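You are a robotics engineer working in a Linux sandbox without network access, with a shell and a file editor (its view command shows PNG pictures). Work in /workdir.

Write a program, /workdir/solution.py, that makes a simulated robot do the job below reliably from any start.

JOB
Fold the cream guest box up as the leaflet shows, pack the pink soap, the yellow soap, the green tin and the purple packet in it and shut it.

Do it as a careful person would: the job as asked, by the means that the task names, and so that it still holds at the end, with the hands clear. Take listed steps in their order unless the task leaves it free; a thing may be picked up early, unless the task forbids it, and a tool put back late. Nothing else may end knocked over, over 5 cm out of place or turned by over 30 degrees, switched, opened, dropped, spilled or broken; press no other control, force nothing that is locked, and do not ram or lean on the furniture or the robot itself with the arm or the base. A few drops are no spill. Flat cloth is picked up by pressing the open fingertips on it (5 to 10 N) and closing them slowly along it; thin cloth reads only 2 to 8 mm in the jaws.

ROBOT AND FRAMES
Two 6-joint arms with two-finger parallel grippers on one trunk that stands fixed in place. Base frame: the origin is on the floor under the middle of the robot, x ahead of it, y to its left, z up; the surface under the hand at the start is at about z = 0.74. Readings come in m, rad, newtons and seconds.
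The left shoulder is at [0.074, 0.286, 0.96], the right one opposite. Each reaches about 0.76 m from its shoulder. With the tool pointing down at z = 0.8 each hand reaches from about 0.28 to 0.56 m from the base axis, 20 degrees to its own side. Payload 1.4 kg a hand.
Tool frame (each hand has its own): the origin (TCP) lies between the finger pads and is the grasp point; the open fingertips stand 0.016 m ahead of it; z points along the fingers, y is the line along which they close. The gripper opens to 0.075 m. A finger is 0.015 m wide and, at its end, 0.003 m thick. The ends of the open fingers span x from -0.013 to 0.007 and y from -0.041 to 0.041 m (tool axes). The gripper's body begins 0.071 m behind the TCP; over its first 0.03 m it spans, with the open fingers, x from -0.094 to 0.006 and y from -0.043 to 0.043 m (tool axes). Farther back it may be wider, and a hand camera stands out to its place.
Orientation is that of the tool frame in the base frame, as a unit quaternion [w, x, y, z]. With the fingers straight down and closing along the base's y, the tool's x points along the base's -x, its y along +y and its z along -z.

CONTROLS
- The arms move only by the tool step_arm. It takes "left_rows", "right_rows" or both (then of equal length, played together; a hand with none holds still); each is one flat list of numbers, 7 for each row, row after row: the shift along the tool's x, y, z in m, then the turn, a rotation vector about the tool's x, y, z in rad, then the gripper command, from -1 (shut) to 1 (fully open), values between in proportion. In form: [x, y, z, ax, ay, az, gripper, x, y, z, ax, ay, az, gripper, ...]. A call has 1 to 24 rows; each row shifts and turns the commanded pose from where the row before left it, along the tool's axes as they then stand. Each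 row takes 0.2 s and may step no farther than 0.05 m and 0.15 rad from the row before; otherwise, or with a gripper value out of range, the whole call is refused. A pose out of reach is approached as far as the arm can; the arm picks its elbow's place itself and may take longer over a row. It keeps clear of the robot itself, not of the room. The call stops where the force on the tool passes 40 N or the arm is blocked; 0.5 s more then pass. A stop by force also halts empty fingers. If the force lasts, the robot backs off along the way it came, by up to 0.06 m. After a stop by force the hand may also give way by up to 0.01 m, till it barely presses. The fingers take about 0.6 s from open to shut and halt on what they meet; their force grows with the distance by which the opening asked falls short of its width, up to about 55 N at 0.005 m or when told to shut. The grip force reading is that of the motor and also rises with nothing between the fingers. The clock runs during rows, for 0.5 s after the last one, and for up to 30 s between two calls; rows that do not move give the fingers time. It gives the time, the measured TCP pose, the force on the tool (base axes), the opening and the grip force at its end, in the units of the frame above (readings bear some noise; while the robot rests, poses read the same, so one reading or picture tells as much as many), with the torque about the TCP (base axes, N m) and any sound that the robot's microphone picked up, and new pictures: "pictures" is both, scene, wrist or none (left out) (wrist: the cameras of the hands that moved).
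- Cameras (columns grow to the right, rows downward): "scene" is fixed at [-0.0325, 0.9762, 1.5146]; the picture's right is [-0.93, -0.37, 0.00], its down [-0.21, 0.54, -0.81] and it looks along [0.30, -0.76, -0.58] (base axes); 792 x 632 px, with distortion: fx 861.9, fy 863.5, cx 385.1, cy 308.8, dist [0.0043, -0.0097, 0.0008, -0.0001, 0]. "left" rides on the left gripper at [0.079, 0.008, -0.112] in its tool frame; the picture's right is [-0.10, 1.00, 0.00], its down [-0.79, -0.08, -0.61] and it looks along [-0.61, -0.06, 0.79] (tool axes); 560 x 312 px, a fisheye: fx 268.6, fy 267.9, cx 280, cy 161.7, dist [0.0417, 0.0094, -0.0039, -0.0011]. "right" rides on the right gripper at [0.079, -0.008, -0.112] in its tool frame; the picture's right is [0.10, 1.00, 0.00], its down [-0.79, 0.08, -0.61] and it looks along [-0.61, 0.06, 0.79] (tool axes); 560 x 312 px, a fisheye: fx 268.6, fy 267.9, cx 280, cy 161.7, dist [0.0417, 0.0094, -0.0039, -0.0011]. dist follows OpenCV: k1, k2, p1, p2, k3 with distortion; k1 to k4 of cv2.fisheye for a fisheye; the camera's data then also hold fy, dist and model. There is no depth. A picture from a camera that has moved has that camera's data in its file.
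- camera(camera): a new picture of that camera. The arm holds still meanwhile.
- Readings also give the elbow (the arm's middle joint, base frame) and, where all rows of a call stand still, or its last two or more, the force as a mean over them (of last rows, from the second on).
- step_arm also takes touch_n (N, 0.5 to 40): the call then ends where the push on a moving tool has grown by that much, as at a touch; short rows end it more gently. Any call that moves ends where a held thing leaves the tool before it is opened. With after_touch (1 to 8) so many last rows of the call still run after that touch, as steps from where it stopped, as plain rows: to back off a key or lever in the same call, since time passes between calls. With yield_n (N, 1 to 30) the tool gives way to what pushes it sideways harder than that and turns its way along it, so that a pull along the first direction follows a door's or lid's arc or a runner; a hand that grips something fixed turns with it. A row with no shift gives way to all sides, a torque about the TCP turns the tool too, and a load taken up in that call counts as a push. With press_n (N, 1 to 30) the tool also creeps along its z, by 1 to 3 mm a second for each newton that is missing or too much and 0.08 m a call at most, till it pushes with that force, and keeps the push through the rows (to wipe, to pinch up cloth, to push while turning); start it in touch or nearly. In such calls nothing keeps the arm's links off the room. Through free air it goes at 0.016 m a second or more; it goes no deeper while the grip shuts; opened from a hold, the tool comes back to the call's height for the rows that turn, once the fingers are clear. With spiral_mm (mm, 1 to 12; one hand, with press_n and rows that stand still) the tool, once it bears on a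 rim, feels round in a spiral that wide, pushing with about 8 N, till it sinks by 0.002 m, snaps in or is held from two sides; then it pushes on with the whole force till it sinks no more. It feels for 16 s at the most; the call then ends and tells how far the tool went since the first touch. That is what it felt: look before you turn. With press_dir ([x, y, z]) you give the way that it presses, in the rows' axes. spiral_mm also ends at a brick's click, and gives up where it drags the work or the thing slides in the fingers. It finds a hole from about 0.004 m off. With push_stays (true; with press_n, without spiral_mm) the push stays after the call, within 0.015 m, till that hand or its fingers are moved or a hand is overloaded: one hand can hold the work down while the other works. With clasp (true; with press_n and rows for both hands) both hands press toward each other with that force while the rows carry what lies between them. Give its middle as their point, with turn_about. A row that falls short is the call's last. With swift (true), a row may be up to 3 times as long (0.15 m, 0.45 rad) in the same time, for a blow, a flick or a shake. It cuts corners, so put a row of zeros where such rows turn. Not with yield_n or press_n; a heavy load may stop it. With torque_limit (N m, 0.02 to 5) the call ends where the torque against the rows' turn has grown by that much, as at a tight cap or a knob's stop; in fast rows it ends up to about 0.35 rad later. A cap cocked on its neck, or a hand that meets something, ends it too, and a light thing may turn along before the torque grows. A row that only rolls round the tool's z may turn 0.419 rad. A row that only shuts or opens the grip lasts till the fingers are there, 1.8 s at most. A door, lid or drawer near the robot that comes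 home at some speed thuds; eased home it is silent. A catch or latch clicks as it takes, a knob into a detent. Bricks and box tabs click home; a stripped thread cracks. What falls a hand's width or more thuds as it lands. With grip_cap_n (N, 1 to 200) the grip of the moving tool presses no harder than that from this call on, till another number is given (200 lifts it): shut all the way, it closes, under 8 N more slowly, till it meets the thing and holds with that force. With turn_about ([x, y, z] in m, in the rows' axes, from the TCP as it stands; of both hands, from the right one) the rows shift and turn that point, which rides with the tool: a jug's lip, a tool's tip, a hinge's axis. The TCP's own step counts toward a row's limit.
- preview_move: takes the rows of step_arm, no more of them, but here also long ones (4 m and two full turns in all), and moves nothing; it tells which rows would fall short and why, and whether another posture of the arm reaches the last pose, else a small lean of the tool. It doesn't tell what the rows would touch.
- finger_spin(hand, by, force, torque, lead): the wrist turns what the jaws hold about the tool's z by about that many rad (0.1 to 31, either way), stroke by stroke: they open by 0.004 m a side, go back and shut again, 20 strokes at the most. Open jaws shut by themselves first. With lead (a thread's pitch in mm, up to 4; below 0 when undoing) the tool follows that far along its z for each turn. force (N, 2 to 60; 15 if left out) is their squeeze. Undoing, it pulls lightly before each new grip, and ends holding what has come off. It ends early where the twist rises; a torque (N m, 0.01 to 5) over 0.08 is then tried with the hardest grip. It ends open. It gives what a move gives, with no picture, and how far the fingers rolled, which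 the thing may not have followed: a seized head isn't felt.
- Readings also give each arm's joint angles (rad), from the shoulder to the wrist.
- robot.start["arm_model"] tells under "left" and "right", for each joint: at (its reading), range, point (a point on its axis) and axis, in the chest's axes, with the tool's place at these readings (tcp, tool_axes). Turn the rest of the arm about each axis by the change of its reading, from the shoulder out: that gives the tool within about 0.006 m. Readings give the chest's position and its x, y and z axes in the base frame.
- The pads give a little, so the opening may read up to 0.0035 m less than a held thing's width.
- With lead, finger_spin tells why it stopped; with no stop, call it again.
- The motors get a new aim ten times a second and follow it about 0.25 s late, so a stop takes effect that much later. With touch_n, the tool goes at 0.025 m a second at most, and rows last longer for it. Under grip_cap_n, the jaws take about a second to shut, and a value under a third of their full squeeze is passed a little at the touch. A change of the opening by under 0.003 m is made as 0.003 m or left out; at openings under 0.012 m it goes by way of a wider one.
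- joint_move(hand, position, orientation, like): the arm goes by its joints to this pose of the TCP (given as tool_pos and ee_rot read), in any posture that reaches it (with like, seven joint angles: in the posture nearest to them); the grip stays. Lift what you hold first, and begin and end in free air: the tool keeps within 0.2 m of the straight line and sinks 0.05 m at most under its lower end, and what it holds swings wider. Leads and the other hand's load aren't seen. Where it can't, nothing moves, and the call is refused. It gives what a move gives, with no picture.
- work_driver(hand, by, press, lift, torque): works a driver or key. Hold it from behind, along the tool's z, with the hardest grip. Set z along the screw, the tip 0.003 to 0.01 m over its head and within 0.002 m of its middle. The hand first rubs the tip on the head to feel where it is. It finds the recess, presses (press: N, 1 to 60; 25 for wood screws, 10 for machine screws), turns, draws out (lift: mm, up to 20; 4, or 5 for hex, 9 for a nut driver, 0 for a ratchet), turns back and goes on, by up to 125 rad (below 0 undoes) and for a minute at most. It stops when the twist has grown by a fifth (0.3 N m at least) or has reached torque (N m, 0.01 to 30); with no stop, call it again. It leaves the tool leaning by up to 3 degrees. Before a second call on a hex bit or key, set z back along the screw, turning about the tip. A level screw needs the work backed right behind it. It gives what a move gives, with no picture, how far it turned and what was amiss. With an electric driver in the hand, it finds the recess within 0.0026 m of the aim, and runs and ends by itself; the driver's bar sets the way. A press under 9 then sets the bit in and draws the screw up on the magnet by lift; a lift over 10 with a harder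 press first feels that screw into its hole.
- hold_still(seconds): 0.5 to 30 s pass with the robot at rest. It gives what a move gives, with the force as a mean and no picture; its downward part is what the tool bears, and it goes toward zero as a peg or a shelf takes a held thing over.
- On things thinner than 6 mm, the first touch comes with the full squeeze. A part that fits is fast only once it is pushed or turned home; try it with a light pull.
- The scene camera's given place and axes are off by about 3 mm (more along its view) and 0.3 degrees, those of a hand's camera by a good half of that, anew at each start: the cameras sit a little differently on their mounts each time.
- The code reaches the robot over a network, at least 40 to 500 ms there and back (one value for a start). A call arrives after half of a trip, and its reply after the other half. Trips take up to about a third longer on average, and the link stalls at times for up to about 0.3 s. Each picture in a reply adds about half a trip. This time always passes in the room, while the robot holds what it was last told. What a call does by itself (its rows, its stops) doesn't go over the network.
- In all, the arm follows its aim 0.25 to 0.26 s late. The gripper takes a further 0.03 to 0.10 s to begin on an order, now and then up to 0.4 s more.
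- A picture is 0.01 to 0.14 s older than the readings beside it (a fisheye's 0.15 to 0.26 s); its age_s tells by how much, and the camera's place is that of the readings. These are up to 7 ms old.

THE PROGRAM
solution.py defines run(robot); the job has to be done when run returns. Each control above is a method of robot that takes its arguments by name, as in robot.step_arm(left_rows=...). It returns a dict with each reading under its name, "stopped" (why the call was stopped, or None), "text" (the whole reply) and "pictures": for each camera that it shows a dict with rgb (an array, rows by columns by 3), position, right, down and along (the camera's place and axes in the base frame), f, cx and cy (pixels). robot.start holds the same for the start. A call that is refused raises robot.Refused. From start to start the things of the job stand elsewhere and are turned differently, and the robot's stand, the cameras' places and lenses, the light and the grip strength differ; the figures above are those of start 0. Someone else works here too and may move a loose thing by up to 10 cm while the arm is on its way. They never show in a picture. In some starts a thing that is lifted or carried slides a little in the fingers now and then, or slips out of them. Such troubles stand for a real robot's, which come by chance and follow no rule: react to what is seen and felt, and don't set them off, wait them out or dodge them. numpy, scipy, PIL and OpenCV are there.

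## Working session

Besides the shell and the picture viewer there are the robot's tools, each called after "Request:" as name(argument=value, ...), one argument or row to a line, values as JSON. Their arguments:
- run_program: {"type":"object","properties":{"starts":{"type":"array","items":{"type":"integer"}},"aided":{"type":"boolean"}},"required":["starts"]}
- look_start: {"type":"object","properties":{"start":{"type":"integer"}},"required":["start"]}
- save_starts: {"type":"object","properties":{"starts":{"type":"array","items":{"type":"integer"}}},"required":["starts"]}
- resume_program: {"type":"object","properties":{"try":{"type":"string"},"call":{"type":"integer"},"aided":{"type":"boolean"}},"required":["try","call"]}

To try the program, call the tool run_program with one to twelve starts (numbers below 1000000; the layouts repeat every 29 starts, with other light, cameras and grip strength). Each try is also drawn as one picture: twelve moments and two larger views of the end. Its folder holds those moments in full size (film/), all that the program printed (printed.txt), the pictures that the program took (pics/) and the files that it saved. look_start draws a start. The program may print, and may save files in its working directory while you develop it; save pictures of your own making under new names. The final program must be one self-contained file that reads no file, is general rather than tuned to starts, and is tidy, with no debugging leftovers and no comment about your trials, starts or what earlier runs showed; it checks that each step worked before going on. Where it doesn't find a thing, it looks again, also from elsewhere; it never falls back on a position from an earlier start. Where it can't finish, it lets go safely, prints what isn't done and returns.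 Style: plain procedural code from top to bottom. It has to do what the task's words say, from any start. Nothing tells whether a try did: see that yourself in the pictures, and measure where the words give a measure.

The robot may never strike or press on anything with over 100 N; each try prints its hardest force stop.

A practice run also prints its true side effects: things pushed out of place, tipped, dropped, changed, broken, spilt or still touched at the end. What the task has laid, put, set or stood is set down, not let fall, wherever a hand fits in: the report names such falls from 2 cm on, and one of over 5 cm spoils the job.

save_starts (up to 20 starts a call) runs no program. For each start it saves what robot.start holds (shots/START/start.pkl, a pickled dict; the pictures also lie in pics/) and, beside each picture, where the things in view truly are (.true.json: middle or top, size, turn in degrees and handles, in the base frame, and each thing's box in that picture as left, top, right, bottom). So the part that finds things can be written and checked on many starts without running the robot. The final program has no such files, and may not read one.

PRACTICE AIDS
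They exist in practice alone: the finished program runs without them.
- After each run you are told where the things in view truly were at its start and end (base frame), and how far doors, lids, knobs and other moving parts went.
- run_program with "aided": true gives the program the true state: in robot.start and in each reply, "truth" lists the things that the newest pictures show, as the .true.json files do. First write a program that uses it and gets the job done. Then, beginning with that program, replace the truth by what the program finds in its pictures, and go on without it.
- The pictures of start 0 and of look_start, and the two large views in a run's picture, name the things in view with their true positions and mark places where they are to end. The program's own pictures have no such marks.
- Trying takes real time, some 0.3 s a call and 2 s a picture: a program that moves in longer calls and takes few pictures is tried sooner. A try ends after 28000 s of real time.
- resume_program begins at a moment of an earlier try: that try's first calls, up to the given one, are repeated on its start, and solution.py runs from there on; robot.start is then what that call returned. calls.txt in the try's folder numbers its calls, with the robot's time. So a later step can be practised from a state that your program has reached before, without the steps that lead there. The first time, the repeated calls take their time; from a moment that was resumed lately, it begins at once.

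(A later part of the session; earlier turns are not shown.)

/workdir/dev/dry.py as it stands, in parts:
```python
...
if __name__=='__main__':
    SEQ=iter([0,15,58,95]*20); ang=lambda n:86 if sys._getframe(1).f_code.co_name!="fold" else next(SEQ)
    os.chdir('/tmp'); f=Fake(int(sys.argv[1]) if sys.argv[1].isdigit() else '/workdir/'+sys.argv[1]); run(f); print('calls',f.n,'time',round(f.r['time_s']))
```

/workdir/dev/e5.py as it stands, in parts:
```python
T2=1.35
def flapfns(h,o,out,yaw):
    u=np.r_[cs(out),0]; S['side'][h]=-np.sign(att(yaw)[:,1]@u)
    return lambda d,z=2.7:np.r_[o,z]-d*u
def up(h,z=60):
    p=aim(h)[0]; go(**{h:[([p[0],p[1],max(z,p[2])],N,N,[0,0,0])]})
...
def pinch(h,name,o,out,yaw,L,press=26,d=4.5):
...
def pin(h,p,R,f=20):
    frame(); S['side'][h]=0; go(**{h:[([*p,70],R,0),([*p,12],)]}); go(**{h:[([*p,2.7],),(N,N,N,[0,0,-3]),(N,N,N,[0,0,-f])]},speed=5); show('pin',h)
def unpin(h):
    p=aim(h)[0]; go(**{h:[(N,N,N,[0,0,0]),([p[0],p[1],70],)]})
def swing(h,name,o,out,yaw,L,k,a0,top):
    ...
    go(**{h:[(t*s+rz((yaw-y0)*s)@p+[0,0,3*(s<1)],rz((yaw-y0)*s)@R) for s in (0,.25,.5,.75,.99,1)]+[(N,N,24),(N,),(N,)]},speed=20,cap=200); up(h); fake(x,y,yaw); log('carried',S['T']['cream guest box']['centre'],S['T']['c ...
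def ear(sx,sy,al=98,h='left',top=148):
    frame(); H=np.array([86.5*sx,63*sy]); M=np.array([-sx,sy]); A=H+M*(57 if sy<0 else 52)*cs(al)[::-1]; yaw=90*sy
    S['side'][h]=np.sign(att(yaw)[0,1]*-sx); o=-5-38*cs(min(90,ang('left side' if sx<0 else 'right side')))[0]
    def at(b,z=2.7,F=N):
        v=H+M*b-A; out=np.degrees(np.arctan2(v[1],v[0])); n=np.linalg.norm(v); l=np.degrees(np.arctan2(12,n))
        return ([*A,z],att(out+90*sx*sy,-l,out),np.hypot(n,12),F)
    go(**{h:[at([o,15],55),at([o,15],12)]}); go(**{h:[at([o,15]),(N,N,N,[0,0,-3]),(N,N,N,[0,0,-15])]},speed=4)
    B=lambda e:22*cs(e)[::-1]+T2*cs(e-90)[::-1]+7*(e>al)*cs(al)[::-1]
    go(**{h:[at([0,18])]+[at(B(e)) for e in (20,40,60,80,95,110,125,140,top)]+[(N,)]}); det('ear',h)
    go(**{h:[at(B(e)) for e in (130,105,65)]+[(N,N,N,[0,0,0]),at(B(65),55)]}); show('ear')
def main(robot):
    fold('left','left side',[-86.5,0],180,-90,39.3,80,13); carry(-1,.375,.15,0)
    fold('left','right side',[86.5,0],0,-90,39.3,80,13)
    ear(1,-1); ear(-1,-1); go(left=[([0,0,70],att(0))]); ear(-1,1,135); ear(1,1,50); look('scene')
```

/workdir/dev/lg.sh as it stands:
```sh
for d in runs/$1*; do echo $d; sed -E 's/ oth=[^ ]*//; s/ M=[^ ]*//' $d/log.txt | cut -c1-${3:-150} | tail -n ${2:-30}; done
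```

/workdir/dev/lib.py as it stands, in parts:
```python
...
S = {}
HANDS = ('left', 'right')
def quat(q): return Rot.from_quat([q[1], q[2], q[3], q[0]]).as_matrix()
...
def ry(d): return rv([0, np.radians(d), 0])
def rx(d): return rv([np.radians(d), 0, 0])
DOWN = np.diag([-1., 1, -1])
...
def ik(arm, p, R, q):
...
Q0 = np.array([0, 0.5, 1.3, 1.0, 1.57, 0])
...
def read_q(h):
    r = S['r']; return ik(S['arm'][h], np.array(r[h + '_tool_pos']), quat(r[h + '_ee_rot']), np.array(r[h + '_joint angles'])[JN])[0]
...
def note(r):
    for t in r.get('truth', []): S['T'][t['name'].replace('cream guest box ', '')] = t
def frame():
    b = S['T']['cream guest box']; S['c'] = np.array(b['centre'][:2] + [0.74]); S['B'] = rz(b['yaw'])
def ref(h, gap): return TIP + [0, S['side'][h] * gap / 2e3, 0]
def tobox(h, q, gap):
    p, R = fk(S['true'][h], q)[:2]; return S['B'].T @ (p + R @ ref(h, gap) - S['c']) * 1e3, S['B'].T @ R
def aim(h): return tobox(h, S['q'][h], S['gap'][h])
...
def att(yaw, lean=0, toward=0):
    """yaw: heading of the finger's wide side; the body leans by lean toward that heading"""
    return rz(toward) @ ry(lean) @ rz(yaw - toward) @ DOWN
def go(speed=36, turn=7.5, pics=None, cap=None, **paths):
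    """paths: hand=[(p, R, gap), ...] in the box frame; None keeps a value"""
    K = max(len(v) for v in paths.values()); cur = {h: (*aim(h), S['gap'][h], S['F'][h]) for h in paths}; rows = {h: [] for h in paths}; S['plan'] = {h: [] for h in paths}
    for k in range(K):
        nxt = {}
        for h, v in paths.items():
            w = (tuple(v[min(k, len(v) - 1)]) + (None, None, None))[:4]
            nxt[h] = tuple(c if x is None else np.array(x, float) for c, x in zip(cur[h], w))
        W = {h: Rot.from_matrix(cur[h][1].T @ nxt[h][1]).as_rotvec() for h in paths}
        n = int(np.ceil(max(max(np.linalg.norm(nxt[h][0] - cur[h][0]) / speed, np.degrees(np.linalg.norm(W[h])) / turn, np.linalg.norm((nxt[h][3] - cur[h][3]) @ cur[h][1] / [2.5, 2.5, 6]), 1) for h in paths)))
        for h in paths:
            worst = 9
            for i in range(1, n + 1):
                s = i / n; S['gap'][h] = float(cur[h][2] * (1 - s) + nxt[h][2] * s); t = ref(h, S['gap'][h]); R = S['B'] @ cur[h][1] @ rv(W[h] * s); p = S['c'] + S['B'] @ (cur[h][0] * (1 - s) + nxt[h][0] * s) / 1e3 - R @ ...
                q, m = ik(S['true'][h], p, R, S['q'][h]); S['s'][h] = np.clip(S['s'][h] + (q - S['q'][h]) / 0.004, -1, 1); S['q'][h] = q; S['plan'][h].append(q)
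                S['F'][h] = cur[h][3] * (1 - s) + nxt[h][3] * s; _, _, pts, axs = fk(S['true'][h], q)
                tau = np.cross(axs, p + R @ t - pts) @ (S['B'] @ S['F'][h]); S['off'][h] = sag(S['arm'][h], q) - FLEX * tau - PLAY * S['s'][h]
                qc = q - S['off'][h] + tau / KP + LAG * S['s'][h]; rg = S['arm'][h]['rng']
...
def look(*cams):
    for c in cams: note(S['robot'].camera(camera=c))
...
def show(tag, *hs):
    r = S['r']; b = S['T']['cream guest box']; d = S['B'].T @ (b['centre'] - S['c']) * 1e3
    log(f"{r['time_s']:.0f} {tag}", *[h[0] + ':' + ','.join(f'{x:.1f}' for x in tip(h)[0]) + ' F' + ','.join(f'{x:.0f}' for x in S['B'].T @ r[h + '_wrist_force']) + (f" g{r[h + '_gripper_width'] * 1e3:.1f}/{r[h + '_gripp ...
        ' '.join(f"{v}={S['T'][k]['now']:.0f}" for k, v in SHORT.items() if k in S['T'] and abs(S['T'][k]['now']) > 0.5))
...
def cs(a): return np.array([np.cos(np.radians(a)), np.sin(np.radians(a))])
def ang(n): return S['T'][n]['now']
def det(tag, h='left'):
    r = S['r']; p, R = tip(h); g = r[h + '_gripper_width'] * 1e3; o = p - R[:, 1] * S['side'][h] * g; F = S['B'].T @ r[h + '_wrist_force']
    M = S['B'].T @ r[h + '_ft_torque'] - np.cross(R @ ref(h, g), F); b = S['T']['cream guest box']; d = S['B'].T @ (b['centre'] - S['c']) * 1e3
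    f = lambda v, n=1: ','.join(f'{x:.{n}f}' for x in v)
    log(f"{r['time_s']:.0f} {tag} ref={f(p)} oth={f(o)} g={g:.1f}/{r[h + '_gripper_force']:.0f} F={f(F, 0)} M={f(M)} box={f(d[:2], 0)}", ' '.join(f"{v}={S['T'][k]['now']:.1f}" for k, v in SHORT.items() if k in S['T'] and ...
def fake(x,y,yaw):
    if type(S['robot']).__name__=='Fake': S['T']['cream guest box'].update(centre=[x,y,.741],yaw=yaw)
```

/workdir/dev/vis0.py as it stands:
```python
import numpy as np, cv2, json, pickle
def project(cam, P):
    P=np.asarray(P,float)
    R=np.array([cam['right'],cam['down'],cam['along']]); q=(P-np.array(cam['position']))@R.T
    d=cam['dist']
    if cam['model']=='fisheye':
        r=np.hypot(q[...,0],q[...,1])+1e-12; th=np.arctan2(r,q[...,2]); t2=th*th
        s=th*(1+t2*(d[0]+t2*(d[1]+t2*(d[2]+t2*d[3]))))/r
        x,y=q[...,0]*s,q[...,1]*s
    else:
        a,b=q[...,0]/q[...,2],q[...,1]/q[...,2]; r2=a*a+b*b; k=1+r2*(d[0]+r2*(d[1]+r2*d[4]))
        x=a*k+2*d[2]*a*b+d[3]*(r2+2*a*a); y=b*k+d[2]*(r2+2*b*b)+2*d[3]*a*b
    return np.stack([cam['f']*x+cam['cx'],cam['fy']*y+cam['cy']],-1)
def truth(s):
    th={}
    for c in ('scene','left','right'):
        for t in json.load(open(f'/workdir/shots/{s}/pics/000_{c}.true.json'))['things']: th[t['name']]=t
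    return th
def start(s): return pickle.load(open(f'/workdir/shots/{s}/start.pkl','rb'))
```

```bash
cd /workdir && sh dev/lg.sh 035 45 130
```

```text
runs/035_start0
10 tight 2 ref=-83.6,1.2,3.1 g=43.9/22 F=-0,-0,28 box=-1,-0 
13 lift 34 ref=-82.8,-0.5,5.2 g=41.1/7 F=-5,0,25 box=-1,-0 LS=43.1
22 under 14 ref=-120.3,1.2,0.9 g=36.4/0 F=-0,0,1 box=0,0 LS=18.8
24 grip ref=-92.7,0.0,29.9 g=4.4/17 F=1,1,0 box=10,-0 LS=60.6 RS=0.9
27 rolled ref=-69.8,-0.0,29.9 g=3.6/14 F=-1,1,0 box=10,-1 LS=109.9 RS=1.1
37 crease 56 d47 ref=-64.6,0.4,5.8 g=13.9/6 F=-1,-0,26 box=-1,-1 LS=140.4 RS=1.0 lfe=-12.8 lbe=-12.8
48 crease 75 d49 ref=-63.1,-1.3,5.7 g=14.1/7 F=0,-1,25 box=-1,-1 LS=141.6 RS=1.0 lfe=-15.6 lbe=-15.5
58 crease 79 d49 ref=-61.3,-0.8,6.1 g=14.5/6 F=-1,-1,24 box=0,-1 LS=142.1 RS=1.0 lfe=-16.9 lbe=-16.9
ERR fold
runs/035_start7
8 tight 2 ref=-81.1,0.7,2.4 g=43.7/23 F=-2,-1,26 box=1,-0 
10 lift 34 ref=-80.9,0.1,3.9 g=40.6/5 F=-4,2,25 box=1,-0 LS=41.6
19 under 36 ref=-116.8,0.9,1.7 g=25.8/0 F=-0,0,-0 box=0,0 LS=17.7
21 grip ref=-100.3,1.3,26.2 g=2.8/26 F=-0,0,-0 box=8,2 LS=44.3
25 rolled ref=-69.7,-0.1,29.2 g=2.5/23 F=-2,3,3 box=6,-2 LS=116.1 RS=1.1
34 crease 59 d49 ref=-60.9,0.8,4.5 g=13.7/7 F=-3,0,23 box=1,-0 LS=141.6 RS=1.1 lfe=-15.0 lbe=-15.0
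44 crease 74 d49 ref=-58.9,0.6,4.8 g=14.0/7 F=-2,0,24 box=1,-0 LS=144.5 RS=1.1 lfe=-17.5 lbe=-17.8
54 crease 80 d49 ref=-59.7,0.9,4.7 g=14.6/6 F=-1,-3,24 box=0,0 LS=144.0 RS=1.1 lfe=-21.4 lbe=-21.5
ERR fold
```

```bash
cd /workdir && sed -i 's/39.3,80,13/39.3,70,12/g' dev/e5.py && cat dev/lib.py dev/e5.py > solution.py
```

```text
(no output)
```

Request:
run_program(
  starts=[0,7],
  aided=true,
)

```text
start 0: the program ran to its end; ended at 139 s after 55 calls; force stops 2, the hardest at 55 N; side effects: none; picture: runs/036_start0/film.png
truly, at the start (base frame, m): cream guest box middle [0.377, 0.099, 0.741], turned -10.0 degrees; pink soap middle [0.31, -0.202, 0.756], turned -114.0 degrees; cream guest box inside top [0.377, 0.101, 0.743], turned -10.0 degrees; yellow soap middle [0.277, -0.279, 0.756], turned -114.0 degrees; green tin middle [0.38, -0.232, 0.755], turned -114.0 degrees; purple packet middle [0.346, -0.309, 0.756], turned -114.0 degrees; cream guest box left front ear middle [0.257, 0.032, 0.741], turned to -0.0 degrees (shut 90.0, open 0.0); cream guest box left side middle [0.272, 0.118, 0.741], turned to 0.0 degrees (shut 90.0, open 0.0); cream guest box front wall middle [0.362, 0.014, 0.741], turned to -0.0 degrees (shut 90.0, open 0.0); cream guest box wall top middle [0.358, -0.008, 0.741], turned to -0.0 degrees (shut 90.0, open 0.0); cream guest box inner wall middle [0.354, -0.03, 0.741], turned to 0.0 degrees (shut 90.0, open 0.0); cherry wood tray middle [0.328, -0.256, 0.746], turned -114.0 degrees; cream guest box left back ear middle [0.287, 0.202, 0.741], turned to 0.0 degrees (shut 90.0, open 0.0); cream guest box back wall middle [0.392, 0.184, 0.741], turned to -0.0 degrees (shut 90.0, open 0.0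); cream guest box right front ear middle [0.466, -0.005, 0.741], turned to -0.0 degrees (shut 90.0, open 0.0); cream guest box right side middle [0.481, 0.081, 0.741], turned to 0.0 degrees (shut 90.0, open 0.0)
truly, at the end (base frame, m): cream guest box middle [0.31, 0.186, 0.742], turned -13.0 degrees; pink soap middle [0.31, -0.202, 0.756], turned -114.0 degrees; cream guest box inside top [0.311, 0.187, 0.743], turned -13.0 degrees; yellow soap middle [0.277, -0.279, 0.756], turned -114.0 degrees; green tin middle [0.38, -0.232, 0.755], turned -114.0 degrees; purple packet middle [0.346, -0.309, 0.756], turned -114.0 degrees; cream guest box right back ear middle [0.419, 0.248, 0.76], turned to -1.4 degrees (shut 90.0, open 0.0); cream guest box right lid wing middle [0.442, 0.33, 0.742], turned to 0.2 degrees (shut 90.0, open 0.0); cream guest box right side middle [0.399, 0.165, 0.761], turned to 76.1 degrees (shut 90.0, open 0.0); cream guest box back wall middle [0.33, 0.27, 0.742], turned to -0.0 degrees (shut 90.0, open 0.0); cream guest box lid middle [0.348, 0.349, 0.742], turned to 0.0 degrees (shut 90.0, open 0.0); cream guest box lid flap middle [0.365, 0.423, 0.742], turned to 0.0 degrees (shut 90.0, open 0.0); cream guest box right front ear middle [0.379, 0.08, 0.76], turned to 0.2 degrees (shut 90.0, open 0.0); cream guest box left back ear middle [0.232, 0.292, 0.755], turned to -1.4 degrees (shut 90.0, open 0.0); cream guest box left lid wing middle [0.255, 0.373, 0.742], turned to 0.2 degrees (shut 90.0, open 0.0); cream guest box front wall middle [0.291, 0.102, 0.742], turned to 0.0 degrees (shut 90.0, open 0.0)
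truly, parts that move: cream guest box left front ear turns from 90 (shut) to 0 (open) degrees: -0 at the start, -5.1 to 0.3 on the way, -1.4 at the end; cream guest box left side turns from 90 (shut) to 0 (open) degrees: 0 at the start, 0 to 113.9 on the way, 45.1 at the end; cream guest box front wall turns from 90 (shut) to 0 (open) degrees: -0 at the start, -0 to 1.2 on the way, 0 at the end; cream guest box wall top turns from 90 (shut) to 0 (open) degrees: -0 at the start, -0.1 to -0 on the way, -0 at the end; cream guest box inner wall turns from 90 (shut) to 0 (open) degrees: 0 at the start, 0 to 0.4 on the way, 0.4 at the end; cream guest box left back ear turns from 90 (shut) to 0 (open) degrees: 0 at the start, -3.5 to 0.4 on the way, -1.4 at the end; cream guest box back wall turns from 90 (shut) to 0 (open) degrees: -0 at the start, -0.5 to 0.2 on the way, -0 at the end; cream guest box right front ear turns from 90 (shut) to 0 (open) degrees: -0 at the start, -14.8 to 1.5 on the way, 0.2 at the end

start 7: the program ran to its end; ended at 54 s after 24 calls; force stops 2, the hardest at 40 N; side effects: none; picture: runs/036_start7/film.png
truly, at the start (base frame, m): cream guest box middle [0.403, 0.089, 0.741], turned 25.0 degrees; pink soap middle [0.398, -0.178, 0.756], turned -123.0 degrees; cream guest box inside top [0.403, 0.091, 0.743], turned 25.0 degrees; yellow soap middle [0.352, -0.249, 0.756], turned -123.0 degrees; green tin middle [0.462, -0.219, 0.755], turned -123.0 degrees; purple packet middle [0.416, -0.29, 0.756], turned -123.0 degrees; cream guest box left side middle [0.307, 0.045, 0.741], turned to 0.0 degrees (shut 90.0, open 0.0); cream guest box left back ear middle [0.272, 0.123, 0.741], turned to 0.0 degrees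 (shut 90.0, open 0.0); cherry wood tray middle [0.407, -0.234, 0.746], turned -123.0 degrees; cream guest box back wall middle [0.368, 0.168, 0.741], turned to -0.0 degrees (shut 90.0, open 0.0); cream guest box left front ear middle [0.344, -0.034, 0.741], turned to -0.0 degrees (shut 90.0, open 0.0); cream guest box front wall middle [0.439, 0.011, 0.741], turned to -0.0 degrees (shut 90.0, open 0.0); cream guest box wall top middle [0.449, -0.01, 0.741], turned to -0.0 degrees (shut 90.0, open 0.0); cream guest box left lid wing middle [0.245, 0.203, 0.741], turned to 0.0 degrees (shut 90.0, open 0.0); cream guest box inner wall middle [0.458, -0.03, 0.741], turned to 0.0 degrees (shut 90.0, open 0.0); cream guest box lid middle [0.334, 0.241, 0.741], turned to 0.0 degrees (shut 90.0, open 0.0)
truly, at the end (base frame, m): cream guest box middle [0.454, 0.117, 0.742], turned 30.0 degrees; pink soap middle [0.398, -0.178, 0.756], turned -123.0 degrees; cream guest box inside top [0.453, 0.119, 0.743], turned 30.0 degrees; yellow soap middle [0.352, -0.249, 0.756], turned -123.0 degrees; green tin middle [0.462, -0.219, 0.755], turned -123.0 degrees; purple packet middle [0.416, -0.29, 0.756], turned -123.0 degrees; cream guest box left side middle [0.375, 0.072, 0.761], turned to 76.2 degrees (shut 90.0, open 0.0); cream guest box left front ear middle [0.418, -0.004, 0.76], turned to 0.8 degrees (shut 90.0, open 0.0); cream guest box left back ear middle [0.333, 0.147, 0.76], turned to 0.8 degrees (shut 90.0, open 0.0); cream guest box front wall middle [0.496, 0.042, 0.742], turned to 0.4 degrees (shut 90.0, open 0.0); cream guest box back wall middle [0.411, 0.192, 0.742], turned to 0.0 degrees (shut 90.0, open 0.0); cream guest box wall top middle [0.508, 0.022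, 0.742], turned to -0.0 degrees (shut 90.0, open 0.0); cream guest box inner wall middle [0.519, 0.002, 0.742], turned to -0.0 degrees (shut 90.0, open 0.0); cream guest box left lid wing middle [0.286, 0.217, 0.742], turned to 0.0 degrees (shut 90.0, open 0.0); cream guest box right side middle [0.546, 0.169, 0.742], turned to 1.1 degrees (shut 90.0, open 0.0); cream guest box lid middle [0.372, 0.263, 0.742], turned to -0.0 degrees (shut 90.0, open 0.0)
truly, parts that move: cream guest box left side turns from 90 (shut) to 0 (open) degrees: 0 at the start, 0 to 141.4 on the way, 76.2 at the end; cream guest box left back ear turns from 90 (shut) to 0 (open) degrees: 0 at the start, -15 to 0.8 on the way, 0.8 at the end; cream guest box back wall turns from 90 (shut) to 0 (open) degrees: -0 at the start, -0 to 0.1 on the way, 0 at the end; cream guest box left front ear turns from 90 (shut) to 0 (open) degrees: -0 at the start, -15 to 0.8 on the way, 0.8 at the end; cream guest box front wall turns from 90 (shut) to 0 (open) degrees: -0 at the start, -0 to 0.8 on the way, 0.4 at the end; cream guest box wall top turns from 90 (shut) to 0 (open) degrees: -0 at the start, -0 to -0 on the way, -0 at the end; cream guest box left lid wing turns from 90 (shut) to 0 (open) degrees: 0 at the start, 0 to 0 on the way, 0 at the end; cream guest box inner wall turns from 90 (shut) to 0 (open) degrees: 0 at the start, 0 to 0 on the way, -0 at the end
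```

```bash
cd /workdir && sh dev/lg.sh 036 22 130
```

```text
runs/036_start0
24 grip ref=-91.6,-0.2,30.1 g=3.7/17 F=1,-1,1 box=9,-0 LS=64.3 RS=1.1
26 rolled ref=-69.2,-0.3,28.9 g=3.1/13 F=-1,0,1 box=8,-1 LS=113.9 RS=1.1
   !! ['stopped in row 10 (left hand): the force on the tool passed its limit at 42 N (the readings are from after the stop); the 
36 crease 59 d49 ref=-76.5,7.5,23.3 g=17.9/2 F=1,0,3 box=5,2 LS=95.3 RS=1.1
40 folded box [18  0  2] -8.0 0 LS=70 RS=1
   !! ['stopped in row 6 (left hand): the force on the tool passed its limit at 55 N (the readings are from after the stop); the c
carried [0.376, 0.149, 0.742] 0.0
55 tight 4 ref=79.1,-1.9,4.0 g=44.4/28 F=3,-1,27 box=0,0 LS=69.9 RS=1.3
58 lift 34 ref=79.3,0.5,2.6 g=40.6/6 F=1,-1,27 box=0,0 LS=69.9 RS=43.0
67 under 8 ref=121.5,-0.2,1.1 g=35.9/0 F=1,-1,-1 box=0,0 LS=69.9 RS=18.8
69 grip ref=89.2,0.2,28.3 g=2.4/22 F=2,0,0 box=-3,1 LS=69.7 RS=79.6
72 rolled ref=72.2,-0.1,26.2 g=2.4/22 F=0,-0,2 box=-3,0 LS=69.7 RS=118.3
82 crease 61 d49 ref=54.9,-1.8,5.8 g=12.9/6 F=2,1,24 box=-1,-1 LS=69.6 RS=143.9 rfe=-14.8 rbe=-15.0
87 folded LS=70 RS=76 rfe=-1 rbe=-1
95 ear ref=45.4,-74.5,4.9 g=39.8/0 F=-0,-1,14 box=-8,8 LS=69.6 RS=94.2 rfe=0.7 rbe=-1.3
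98 ear box [-21  22   2] -7.0 0 LS=70 RS=76 rfe=2 rbe=-1
107 ear ref=-44.8,-56.3,4.1 g=39.9/0 F=-1,-1,15 box=1,5 LS=49.3 RS=76.0 lfe=-1.4 rfe=1.4 rbe=-1.3 FW=0.9
111 ear box [2 6 2] -3.0 0 LS=49 RS=76 lfe=-1 rfe=1 rbe=-1 FW=1
122 ear ref=-61.7,32.7,4.1 g=25.3/0 F=0,-0,14 box=-0,2 LS=45.1 RS=75.9 lfe=-1.4 rfe=1.4 lbe=-1.4 rbe=-1.3 FW=0.8
126 ear LS=45 RS=76 lfe=-1 rfe=1 lbe=-1 rbe=-1 FW=1
135 ear ref=68.0,100.5,4.2 g=53.0/0 F=-1,2,16 box=-2,1 LS=45.1 RS=98.8 lfe=-1.4 rfe=0.8 lbe=-1.4 rbe=2.3 FW=0.7
138 ear box [-47   7   2] -13.0 0 LS=45 RS=76 lfe=-1 lbe=-1 rbe=-1
runs/036_start7
8 tight 3 ref=-81.4,-0.5,2.8 g=43.7/24 F=-2,0,26 box=0,0 
10 lift 34 ref=-81.6,0.1,4.1 g=40.6/5 F=-4,2,24 box=0,0 LS=41.5
19 under 36 ref=-117.5,0.7,1.8 g=26.3/0 F=-1,0,1 box=0,0 LS=17.7
21 grip ref=-99.2,1.5,27.5 g=2.5/26 F=-0,-0,-0 box=8,-0 LS=46.8
25 rolled ref=-71.1,0.2,28.8 g=2.5/25 F=-0,0,1 box=6,-2 LS=116.1 RS=1.3
   !! ['stopped in row 9 (left hand): the force on the tool passed its limit at 40 N (the readings are from after the stop); the c
34 crease 59 d49 ref=-63.4,6.6,16.5 g=22.1/2 F=-0,-1,2 box=16,4 LS=95.2 RS=1.2
   !! ['stopped in row 3 (left hand): the force on the tool passed its limit at 40 N (the readings are from after the stop); the c
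41 crease 69 d49 ref=-37.5,-1.2,5.6 g=49.3/0 F=1,-1,2 box=12,2 LS=75.7 RS=1.2 FW=0.8
51 crease 68 d49 ref=-62.4,-4.9,4.3 g=13.2/6 F=-3,1,24 box=1,-1 LS=141.4 RS=1.1 lfe=-15.0 lbe=-15.0
ERR fold
```

```bash
cd /workdir && ls runs/036_start0/film && grep -n stopped runs/036_start0/log.txt | cut -c1-420 && sed -n 30,55p runs/036_start0/calls.txt | cut -c1-80
```

```text
00_0s.png
01_14s.png
02_26s.png
03_39s.png
04_53s.png
05_65s.png
06_79s.png
07_91s.png
08_107s.png
09_123s.png
10_139s.png
11_139s.png
6:   !! ['stopped in row 10 (left hand): the force on the tool passed its limit at 42 N (the readings are from after the stop); the commanded pose is now the measured one']
9:   !! ['stopped in row 6 (left hand): the force on the tool passed its limit at 55 N (the readings are from after the stop); the commanded pose is now the measured one']
30 69.0 s step_arm
31 71.7 s step_arm
32 74.5 s step_arm
33 76.3 s step_arm
34 78.7 s step_arm
35 81.9 s step_arm
36 85.4 s step_arm
37 86.6 s step_arm
38 88.5 s step_arm
39 90.9 s step_arm
40 94.8 s step_arm
41 98.2 s step_arm
42 100.7 s step_arm
43 103.0 s step_arm
44 107.3 s step_arm
45 110.6 s step_arm
46 113.3 s step_arm
47 116.3 s step_arm
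48 118.6 s step_arm
49 122.5 s step_arm
50 125.7 s step_arm
51 128.7 s step_arm
52 131.0 s step_arm
53 135.1 s step_arm
54 138.5 s step_arm
55 138.9 s camera
```

View /workdir/runs/036_start0/film.png

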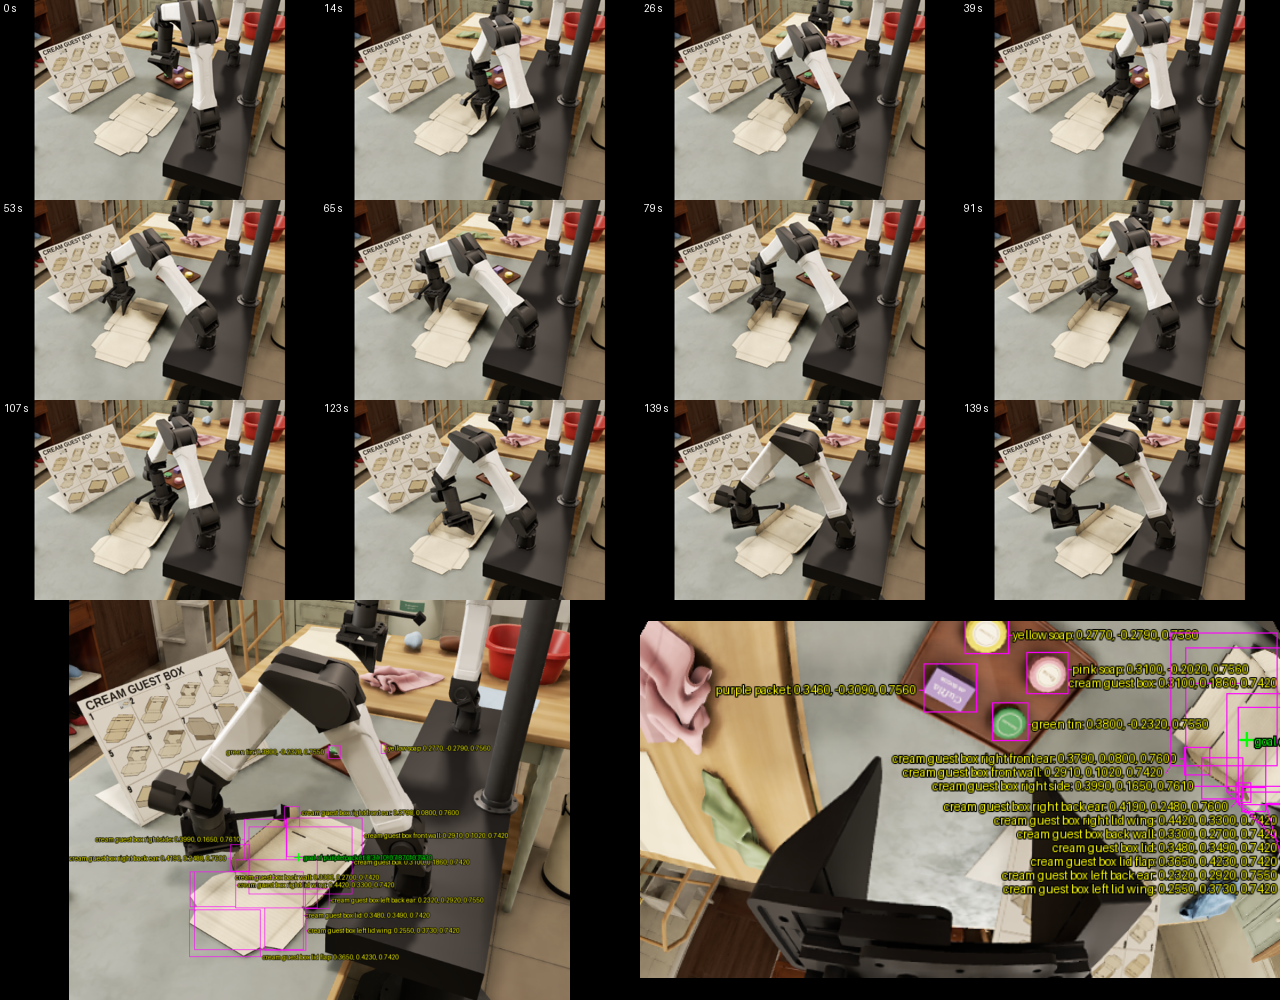

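```bash
cd /workdir
python3 - <<'E'
s=open('dev/e5.py').read()
s=s[:s.index('def ear(')]
s+='''
def margin(h,poses,gap=10):
    best=-9
    for j6 in (-1.2,1.2):
        q=Q0+[0,0,0,0,0,j6]; worst=9
        for p,R in poses:
            R=S['B']@R; q,m=ik(S['true'][h],S['c']+S['B']@p/1e3-R@ref(h,gap),R,q); worst=min(worst,m)
        best=max(best,worst)
    return best
def travel(h,p,R,gap):
    Rw=S['B']@R; q0=S['q'][h]
    q1=max((ik(S['true'][h],S['c']+S['B']@np.array(p)/1e3-Rw@ref(h,gap),Rw,Q0+[0,0,0,0,0,j]) for j in (-1.2,1.2)),key=lambda x:x[1])[0]; p0=aim(h)[0]
    go(**{h:[(p0*(1-s)+np.array(p)*s,tobox(h,q0*(1-s)+q1*s,gap)[1] if s<1 else R,gap) for s in (.25,.5,.75,1)]})
def twist(h,H,e0,e1,z,r,depth,top,gap,shift,a0=0,k=0.03,clear=14):
    frame(); S['side'][h]=0; G=lambda w,**k:go(**{h:w},**k); H,e0,e1,z=[np.array(v,float) for v in (H,e0,e1,z)]
    def W(a,sg,d=depth,o=0,m=0):
        e=e0*cs(a)[0]+e1*cs(a)[1]; n=e1*cs(a)[0]-e0*cs(a)[1]
        return (H+r*e+d*z-o*n,np.c_[sg*e,np.cross(z,sg*e),z],N,n*m/r*1e3)
    ms={sg:margin(h,[W(a,sg)[:2] for a in np.linspace(a0,top,7)]) for sg in (-1,1)}; sg=max(ms,key=ms.get)
    travel(h,*W(a0,sg,-clear-15,shift)[:2],gap); G([W(a0,sg,-clear,shift),(N,)]+[W(a0,sg,depth,shift),(N,),W(a0,sg)[:2]+(8,),(N,),(N,N,0),(N,),(N,),(N,)],speed=12); det(f'grip {sg} {ms[sg]:.2f}',h)
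    G([W(a,sg) for a in np.linspace(a0,90,7)[1:]]); det('90',h)
    G([W(a,sg) for a in np.linspace(90,top,5)[1:]]+[(N,)]); det('top',h)
    G([W(a,sg) for a in np.linspace(top,top-62,5)[1:]]+[(N,N,18),(N,),(N,),W(top-62,sg,-clear-15)]); show('twisted')
def ear(sx,sy,top=146):
    lean=38*cs(ang('left side' if sx<0 else 'right side'))[0]
    twist('left',[86.5*sx,63*sy,38.85],[0,sy,0],[-sx,0,0],[0,0,-1],38 if sy<0 else 34,19,top,lean+26,lean/2+3,a0=8)
'''
open('dev/prim.py','w').write(s)
E
cat > dev/e7.py <<'E'
KEY=0.377
def main(robot):
    fake(.375,.15,0); look('scene')
    pin('right',[-50,-135],att(-25,46,-125),18); ear(1,-1); ear(1,1); ear(-1,1); unpin('right')
    pin('right',[50,-135],att(-25,46,-90),18); ear(-1,-1); unpin('right'); look('scene')
E
cat > dev/mk.sh <<'E'
cd /workdir; cat dev/lib.py dev/prim.py dev/$1.py > solution.py; timeout 100 python3 dev/dry.py ${2:-0} | tail -${3:-12}
E
sh dev/mk.sh e7
```

```text
q [array([46., 21., 86., 73., 90., 46.]), array([-0.,  4., 96., 80., 90., -1.])] apart 210
call 20 arms,shelfL,shelfR,tableL,tableR [212.6  98.  175.5 124.3   5.3] [array([-52.7,  66.6,  67.8]), array([  50. , -135. ,    2.7])]
call 21 arms,shelfL,shelfR,tableL,tableR [ 11.3  94.  175.5 124.3   5.3] [array([ -85.5, -101.2,   67.8]), array([  50. , -135. ,    2.7])]
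call 22 arms,shelfL,shelfR,tableL,tableR [  1.9  87.4 175.5  76.3   5.3] [array([ -81.2, -100.6,   19.8]), array([  50. , -135. ,    2.7])]
call 23 arms,shelfL,shelfR,tableL,tableR [  0.6  75.2 175.5  76.3   5.3] [array([-48.5, -63. ,  19.8]), array([  50. , -135. ,    2.7])]
call 24 arms,shelfL,shelfR,tableL,tableR [ 89.3  75.2 175.5  76.3   5.3] [array([-65.3, -31.5,  19.8]), array([  50. , -135. ,    2.7])]
call 25 arms,shelfL,shelfR,tableL,tableR [ 67.6  74.9 175.5  76.3   5.3] [array([-48.7, -67. ,  67.8]), array([  50. , -135. ,    2.7])]
call 26 arms,shelfL,shelfR,tableL,tableR [ 57.9 100.9 175.5 124.3   5.3] [array([-48.7, -67. ,  67.8]), array([  50., -135.,   70.])]
q [array([35., 34., 96., 52., 89., 25.]), array([22., 50., 86., 27., 47., 57.])] apart 61
calls 26 time 81
```

```bash
cd /workdir && sed -i 's/\[50,-135\],att(-25,46,-90)/[70,-138],att(15,48,-85)/' dev/e7.py && sh dev/mk.sh e7
```

```text
q [array([46., 21., 86., 73., 90., 46.]), array([-0.,  4., 96., 80., 90., -1.])] apart 210
q [array([35., 34., 96., 52., 89., 25.]), array([22., 57., 68., 41., 43., 16.])] apart 70
calls 26 time 82
```

Request:
resume_program(
  try="036_start0",
  call=37,
  aided=true,
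)

```text
start 0: the program ran to its end; ended at 177 s after 28 calls; force stops 2, the hardest at 55 N; side effects: none; picture: runs/037_start0/film.png
truly, at the start (base frame, m): cream guest box middle [0.377, 0.099, 0.741], turned -10.0 degrees; pink soap middle [0.31, -0.202, 0.756], turned -114.0 degrees; cream guest box inside top [0.377, 0.101, 0.743], turned -10.0 degrees; yellow soap middle [0.277, -0.279, 0.756], turned -114.0 degrees; green tin middle [0.38, -0.232, 0.755], turned -114.0 degrees; purple packet middle [0.346, -0.309, 0.756], turned -114.0 degrees; cream guest box left front ear middle [0.257, 0.032, 0.741], turned to -0.0 degrees (shut 90.0, open 0.0); cream guest box left side middle [0.272, 0.118, 0.741], turned to 0.0 degrees (shut 90.0, open 0.0); cream guest box front wall middle [0.362, 0.014, 0.741], turned to -0.0 degrees (shut 90.0, open 0.0); cream guest box wall top middle [0.358, -0.008, 0.741], turned to -0.0 degrees (shut 90.0, open 0.0); cream guest box inner wall middle [0.354, -0.03, 0.741], turned to 0.0 degrees (shut 90.0, open 0.0); cherry wood tray middle [0.328, -0.256, 0.746], turned -114.0 degrees; cream guest box left back ear middle [0.287, 0.202, 0.741], turned to 0.0 degrees (shut 90.0, open 0.0); cream guest box back wall middle [0.392, 0.184, 0.741], turned to -0.0 degrees (shut 90.0, open 0.0); cream guest box right front ear middle [0.466, -0.005, 0.741], turned to -0.0 degrees (shut 90.0, open 0.0); cream guest box right side middle [0.481, 0.081, 0.741], turned to 0.0 degrees (shut 90.0, open 0.0)
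truly, at the end (base frame, m): cream guest box middle [0.239, 0.178, 0.742], turned 77.0 degrees; pink soap middle [0.31, -0.202, 0.756], turned -114.0 degrees; cream guest box inside top [0.238, 0.178, 0.744], turned 77.0 degrees; yellow soap middle [0.277, -0.279, 0.756], turned -114.0 degrees; green tin middle [0.38, -0.232, 0.755], turned -114.0 degrees; purple packet middle [0.346, -0.309, 0.756], turned -114.0 degrees; cream guest box left front ear middle [0.305, 0.077, 0.763], turned to 22.8 degrees (shut 90.0, open 0.0); cream guest box wall top middle [0.346, 0.154, 0.743], turned to 1.2 degrees (shut 90.0, open 0.0); cream guest box front wall middle [0.324, 0.159, 0.742], turned to 0.8 degrees (shut 90.0, open 0.0); cream guest box inner wall middle [0.368, 0.149, 0.743], turned to 0.4 degrees (shut 90.0, open 0.0); cream guest box left side middle [0.219, 0.087, 0.76], turned to 70.3 degrees (shut 90.0, open 0.0); cream guest box right front ear middle [0.322, 0.23, 0.768], turned to 76.5 degrees (shut 90.0, open 0.0); cream guest box left back ear middle [0.157, 0.122, 0.768], turned to 76.6 degrees (shut 90.0, open 0.0); cream guest box right side middle [0.259, 0.267, 0.762], turned to 74.4 degrees (shut 90.0, open 0.0); cream guest box back wall middle [0.155, 0.196, 0.742], turned to -1.2 degrees (shut 90.0, open 0.0); cream guest box right back ear middle [0.187, 0.262, 0.767], turned to 73.9 degrees (shut 90.0, open 0.0)
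truly, parts that move: cream guest box left front ear turns from 90 (shut) to 0 (open) degrees: -0 at the start, -0 to 62.9 on the way, 22.8 at the end; cream guest box left side turns from 90 (shut) to 0 (open) degrees: 0 at the start, 0 to 113.9 on the way, 70.3 at the end; cream guest box front wall turns from 90 (shut) to 0 (open) degrees: -0 at the start, -4.7 to 2.1 on the way, 0.8 at the end; cream guest box wall top turns from 90 (shut) to 0 (open) degrees: -0 at the start, -0 to 1.2 on the way, 1.2 at the end; cream guest box inner wall turns from 90 (shut) to 0 (open) degrees: 0 at the start, 0 to 2.5 on the way, 0.4 at the end; cream guest box left back ear turns from 90 (shut) to 0 (open) degrees: 0 at the start, 0 to 146.3 on the way, 76.6 at the end; cream guest box back wall turns from 90 (shut) to 0 (open) degrees: -0 at the start, -1.8 to 1.1 on the way, -1.2 at the end; cream guest box right front ear turns from 90 (shut) to 0 (open) degrees: -0 at the start, -14.8 to 146 on the way, 76.5 at the end
```

```bash
cd /workdir && sh dev/lg.sh 037 22 150
```

```text
runs/037_start0
   !! ["right hand out of reach, approached as far as the arm can: row 6 (row 6: the arm would meet the robot's body; short by 0.022 m and 0.07 rad)"]
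93 pin r:-46.7,-133.2,6.4 F-2,-3,12 LS=70 RS=76 rfe=-1 rbe=-1
103 grip 1 0.21 ref=82.5,-103.3,24.9 g=2.0/55 F=-1,0,-1 box=1,0 LS=69.6 RS=90.1 rfe=8.1 rbe=-1.3
106 90 ref=47.5,-64.3,24.4 g=2.0/56 F=2,-2,2 box=1,0 LS=69.6 RS=90.7 rfe=89.9 rbe=-1.3
109 top ref=65.8,-29.3,25.5 g=2.0/55 F=3,-4,2 box=1,0 LS=69.6 RS=91.1 rfe=146.0 rbe=-1.3 FW=-2.0 IW=1.2
113 twisted LS=70 RS=75 rfe=77 rbe=-1 FW=-1
120 grip 1 0.67 ref=83.5,96.7,20.3 g=2.0/55 F=2,0,-0 box=2,0 LS=69.6 RS=90.2 rfe=76.7 rbe=8.6
124 90 ref=53.4,63.4,20.5 g=2.0/55 F=-0,1,1 box=1,1 LS=69.6 RS=88.9 rfe=76.7 rbe=89.6
127 top ref=62.3,39.2,20.5 g=2.0/55 F=0,1,0 box=-2,2 LS=69.6 RS=88.7 rfe=76.7 rbe=140.5
131 twisted LS=70 RS=74 rfe=77 rbe=74 FW=-1
138 grip -1 0.61 ref=-85.8,97.5,19.1 g=2.0/55 F=-0,1,-0 box=-3,1 LS=91.3 RS=74.5 rfe=76.6 lbe=9.4 rbe=74.2
142 90 ref=-53.3,62.1,19.8 g=2.0/55 F=-3,1,-1 box=-2,1 LS=89.8 RS=74.5 rfe=76.6 lbe=90.3 rbe=74.0 FW=-1.3 IW=0.9
144 top ref=-68.7,31.5,20.3 g=2.0/55 F=1,-3,-3 box=-2,1 LS=89.1 RS=74.5 rfe=76.6 lbe=146.3 rbe=74.0 FW=-4.7 WT=1.0 IW=2.5 BW=1.1
149 twisted LS=70 RS=74 rfe=77 lbe=77 rbe=74 FW=-2 WT=1 IW=1
156 pin r:42.2,-163.5,-3.3 F2,-3,34 LS=70 RS=74 rfe=77 lbe=77 rbe=74 FW=-1
163 grip -1 0.62 ref=-79.4,-102.3,23.1 g=1.9/54 F=-0,0,0 box=-4,8 LS=90.1 RS=74.4 lfe=3.1 rfe=76.5 lbe=76.6 rbe=73.9 FW=2.1 BW=-1.8
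166 90 ref=-45.0,-65.6,22.7 g=1.9/55 F=0,0,0 box=-124,34 LS=91.4 RS=74.4 lfe=14.0 rfe=76.5 lbe=76.6 rbe=73.9 FW=1.9 BW=-1.7
169 top ref=-61.6,-32.8,23.6 g=1.9/55 F=-0,-0,0 box=-136,29 LS=92.7 RS=74.4 lfe=62.9 rfe=76.5 lbe=76.6 rbe=73.9 WT=0.8 BW=-1.3
174 twisted box [-127   35    2] 77.0 0 LS=70 RS=74 lfe=23 rfe=76 lbe=77 rbe=74 FW=1 WT=1 BW=-1
```

```bash
cd /workdir && sed -n 54,62p runs/037_start0/calls.txt && python3 - <<'E'
s=open('dev/prim.py').read()
s+='''
def sync(*hs):
    if type(S['robot']).__name__=='Fake': return
    for h in hs:
        r=S['r']; p=list(r[h+'_tool_pos']); q=list(r[h+'_ee_rot'])
        S['r']=S['robot'].joint_move(hand=h,position=p,orientation=q,like=list(r[h+'_joint angles'])); note(S['r'])
        S['cmd'][h]=(np.array(p),quat(q)); S['q'][h]=read_q(h)+S['off'][h]
def chain(f,w,i,r,o=0):
    p=np.array([66.5,T2])+39.1*cs(f)+6.8*cs(f+w)+r*cs(f+w+i)+o*cs(f+w+i-90); return np.array([0,-p[0],p[1]])
def front_up(h='right'):
    frame(); out=-90; yaw=0; L=45.4; a0=ang('wall top')+ang('inner wall'); P=flapfns(h,[0,-105.6],out,yaw); S['side'][h]*=-1; G=lambda w,**k:go(**{h:w},**k); l0=40; t=np.tan(np.radians(l0))
    e=L*cs(a0)+T2*cs(a0-90)+[0,T2]; Q=lambda c,z:P(-(e[0]+(z-e[1])*t+c),z); r=L-(e[1]-2)/cs(l0)[0]
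    travel(h,Q(7,70),att(yaw,l0,out),26); G([(Q(7,10),)]); G([(Q(7,5),),(Q(-2,2),),(N,)],speed=5); det(f'under {r:.0f}',h); k=L-r; w=[]
    for g in (15,8,0):
        a=max(a0,np.degrees(np.arctan2(k,g))-l0); x=L*cs(a)-k*cs(90-l0); w.append((P(-x[0],T2+x[1]),N,g))
    G(w+[(N,)]*3); det('grip',h)
    def W(f,t,m=0): return (chain(f,t-f,0,r-6.8),att(yaw,90-t,out),N,m*np.r_[0,cs(f)[::-1]])
    G([W(0,70),W(3,88),(N,)]); det('rolled',h)
    G([W(15,88,4),W(30,88,3),W(50,88,3)]); det('half',h)
    G([W(70,88,4),W(88,88,5),(N,)]); det('up',h)
    G([W(70,88,2),W(45,88,0),(N,N,20),(N,),(N,),(chain(45,43,0,55),)]); show('let go')
def front_in(h='right'):
    frame(); flapfns(h,[0,0],-90,0); G=lambda w,**k:go(**{h:w},**k); f0=ang('front wall'); w0=ang('wall top'); r=23
    def W(f,w,i,lean,gap,F,o=T2): return (chain(f,w,i,r,o),att(0,lean,-90),gap,F*np.r_[0,cs(f+w+i)[::-1]])
    G([(chain(f0,w0,0,55,12),att(0,32,-90),36),W(f0,w0,0,32,36,0,12)])
    for tag,w in (('a',[W(f0,w0,0,32,36,0),W((f0+90)/2,w0+13,0,32,36,1.1)]),('b',[W(90,w0+33,0,32,36,2.7)]),('c',[W(90,92,0,32,36,5)]),('d',[W(90,92,15,22,34,10)]),('e',[W(90,90,45,5,26,6)]),('f',[W(90,90,70,2,18,0)]),('g',[W(90,90,90,2,6,0)])):
        G(w+[(N,)],speed=10,pics='scene'); det(f'{tag} {w[-1][0]}',h)
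    G([(N,N,24),(N,),(N,)]); show('open'); up(h,90); look('scene')
'''
open('dev/prim.py','w').write(s)
E
cat > dev/e7.py <<'E'
KEY=0.377
def main(robot):
    fake(.375,.15,0); look('scene'); sync(*HANDS)
    pin('right',[70,-138],att(15,48,-85),18); ear(-1,-1); unpin('right'); travel('right',[0,-330,150],att(0),30)
    travel('left',[0,-100,70],att(0),50); pinch('left','wall top',[0,-105.6],-90,0,45.4); up('left',70); show('pinched')
    pin('left',[0,10],att(0,45,90),20); front_up(); look('scene'); front_in()
E
sed -i 's/ang=lambda n:86 if/ang=lambda n:{"front wall":45,"wall top":18 if sys._getframe(1).f_code.co_name=="front_up" else 42,"inner wall":0,"back wall":45,"lid":0}.get(n,76) if/' dev/dry.py; sh dev/mk.sh e7
```

```text
54 144.4 s step_arm
55 149.0 s step_arm
56 150.7 s step_arm
57 153.3 s step_arm
58 155.8 s step_arm
59 159.2 s step_arm
60 163.2 s step_arm
61 166.5 s step_arm
62 169.3 s step_arm
call 32 arms,shelfL,shelfR,tableL,tableR [ 99.9 118.   72.3  31.2 -88.9] [array([-0. , 10. ,  2.7]), array([-120.4, -143.8,  -56.2])]
LIMIT right [  0.  -42.5  25.1] -0.37 [44. 86. 13. 89. 90. 45.]
LIMIT right [  0.  -42.5  25.1] -0.03 [44. 86. 13. 89. 90. 45.]
REFUSED 33 right [-0.   0.  -0.  -0.1 -0.2 -0.1 -0.1]
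call 33 arms,shelfL,shelfR,tableL,tableR [ 53.9 118.   83.6  31.2 -58.6] [array([-0. , 10. ,  2.7]), array([ -0. , -42.5,  25.1])]
LIMIT right [  0.  -50.6  19.3] -9 [46. 82. 17. 84. 88. 47.]
LIMIT right [  0.  -50.6  19.3] -9 [46. 82. 17. 84. 88. 47.]
LIMIT right [  0.  -58.3  17.5] -9 [45. 82. 18. 84. 88. 46.]
LIMIT right [  0.  -58.3  17.5] -9 [45. 82. 17. 84. 88. 46.]
LIMIT right [ -3.4 -61.7  90. ] -9 [44. 77. 11. 95. 88. 45.]
q [array([  2.,  52., 110.,  21.,  60.,  -4.]), array([44., 74., 17., 92., 88., 45.])] apart 136
calls 37 time 96
```

```bash
cd /workdir && python3 - <<'E'
s=open('dev/prim.py').read()
i=s.index('def chain'); a,b=s[:i],s[i:]
b=b.replace("att(yaw,l0,out)","fr(l0)").replace("att(yaw,90-t,out)","fr(90-t)").replace("att(0,lean,-90)","fr(lean,22)").replace("att(0,32,-90)","fr(32,22)")
open('dev/prim.py','w').write(a+"def fr(lean,pitch=10): return rx(lean)@ry(-pitch)@DOWN\n"+b)
E
sh dev/mk.sh e7
```

```text
q [array([46., 21., 86., 73., 90., 46.]), array([-0.,  4., 96., 80., 90., -1.])] apart 210
q [array([  2.,  52., 110.,  21.,  60.,  -4.]), array([46., 55., 52., 69., 95., 47.])] apart 133
REFUSED 32 right [ 0.  -0.   0.   0.2  0.  -0.  -0.1]
REFUSED 32 right [ 0.  -0.   0.   0.2  0.  -0.  -0.1]
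q [array([  2.,  52., 110.,  21.,  60.,  -4.]), array([ 50.,  48.,  66.,  54., 104.,  50.])] apart 109
calls 37 time 79
```

```bash
cd /workdir && python3 - <<'E'
s=open('dev/lib.py').read()
s=s.replace("np.degrees(np.linalg.norm(W[h])) / turn, np.linalg.norm(","np.degrees(np.linalg.norm(W[h])) / turn + .6 * np.linalg.norm(((nxt[h][3] - cur[h][3]) @ cur[h][1])[:2]), np.linalg.norm(")
open('dev/lib.py','w').write(s)
E
sh dev/mk.sh e7
```

```text
q [array([46., 21., 86., 73., 90., 46.]), array([-0.,  4., 96., 80., 90., -1.])] apart 210
q [array([  2.,  52., 110.,  21.,  60.,  -4.]), array([46., 55., 52., 69., 95., 47.])] apart 133
q [array([  2.,  52., 110.,  21.,  60.,  -4.]), array([ 50.,  48.,  66.,  54., 104.,  50.])] apart 109
calls 37 time 82
```

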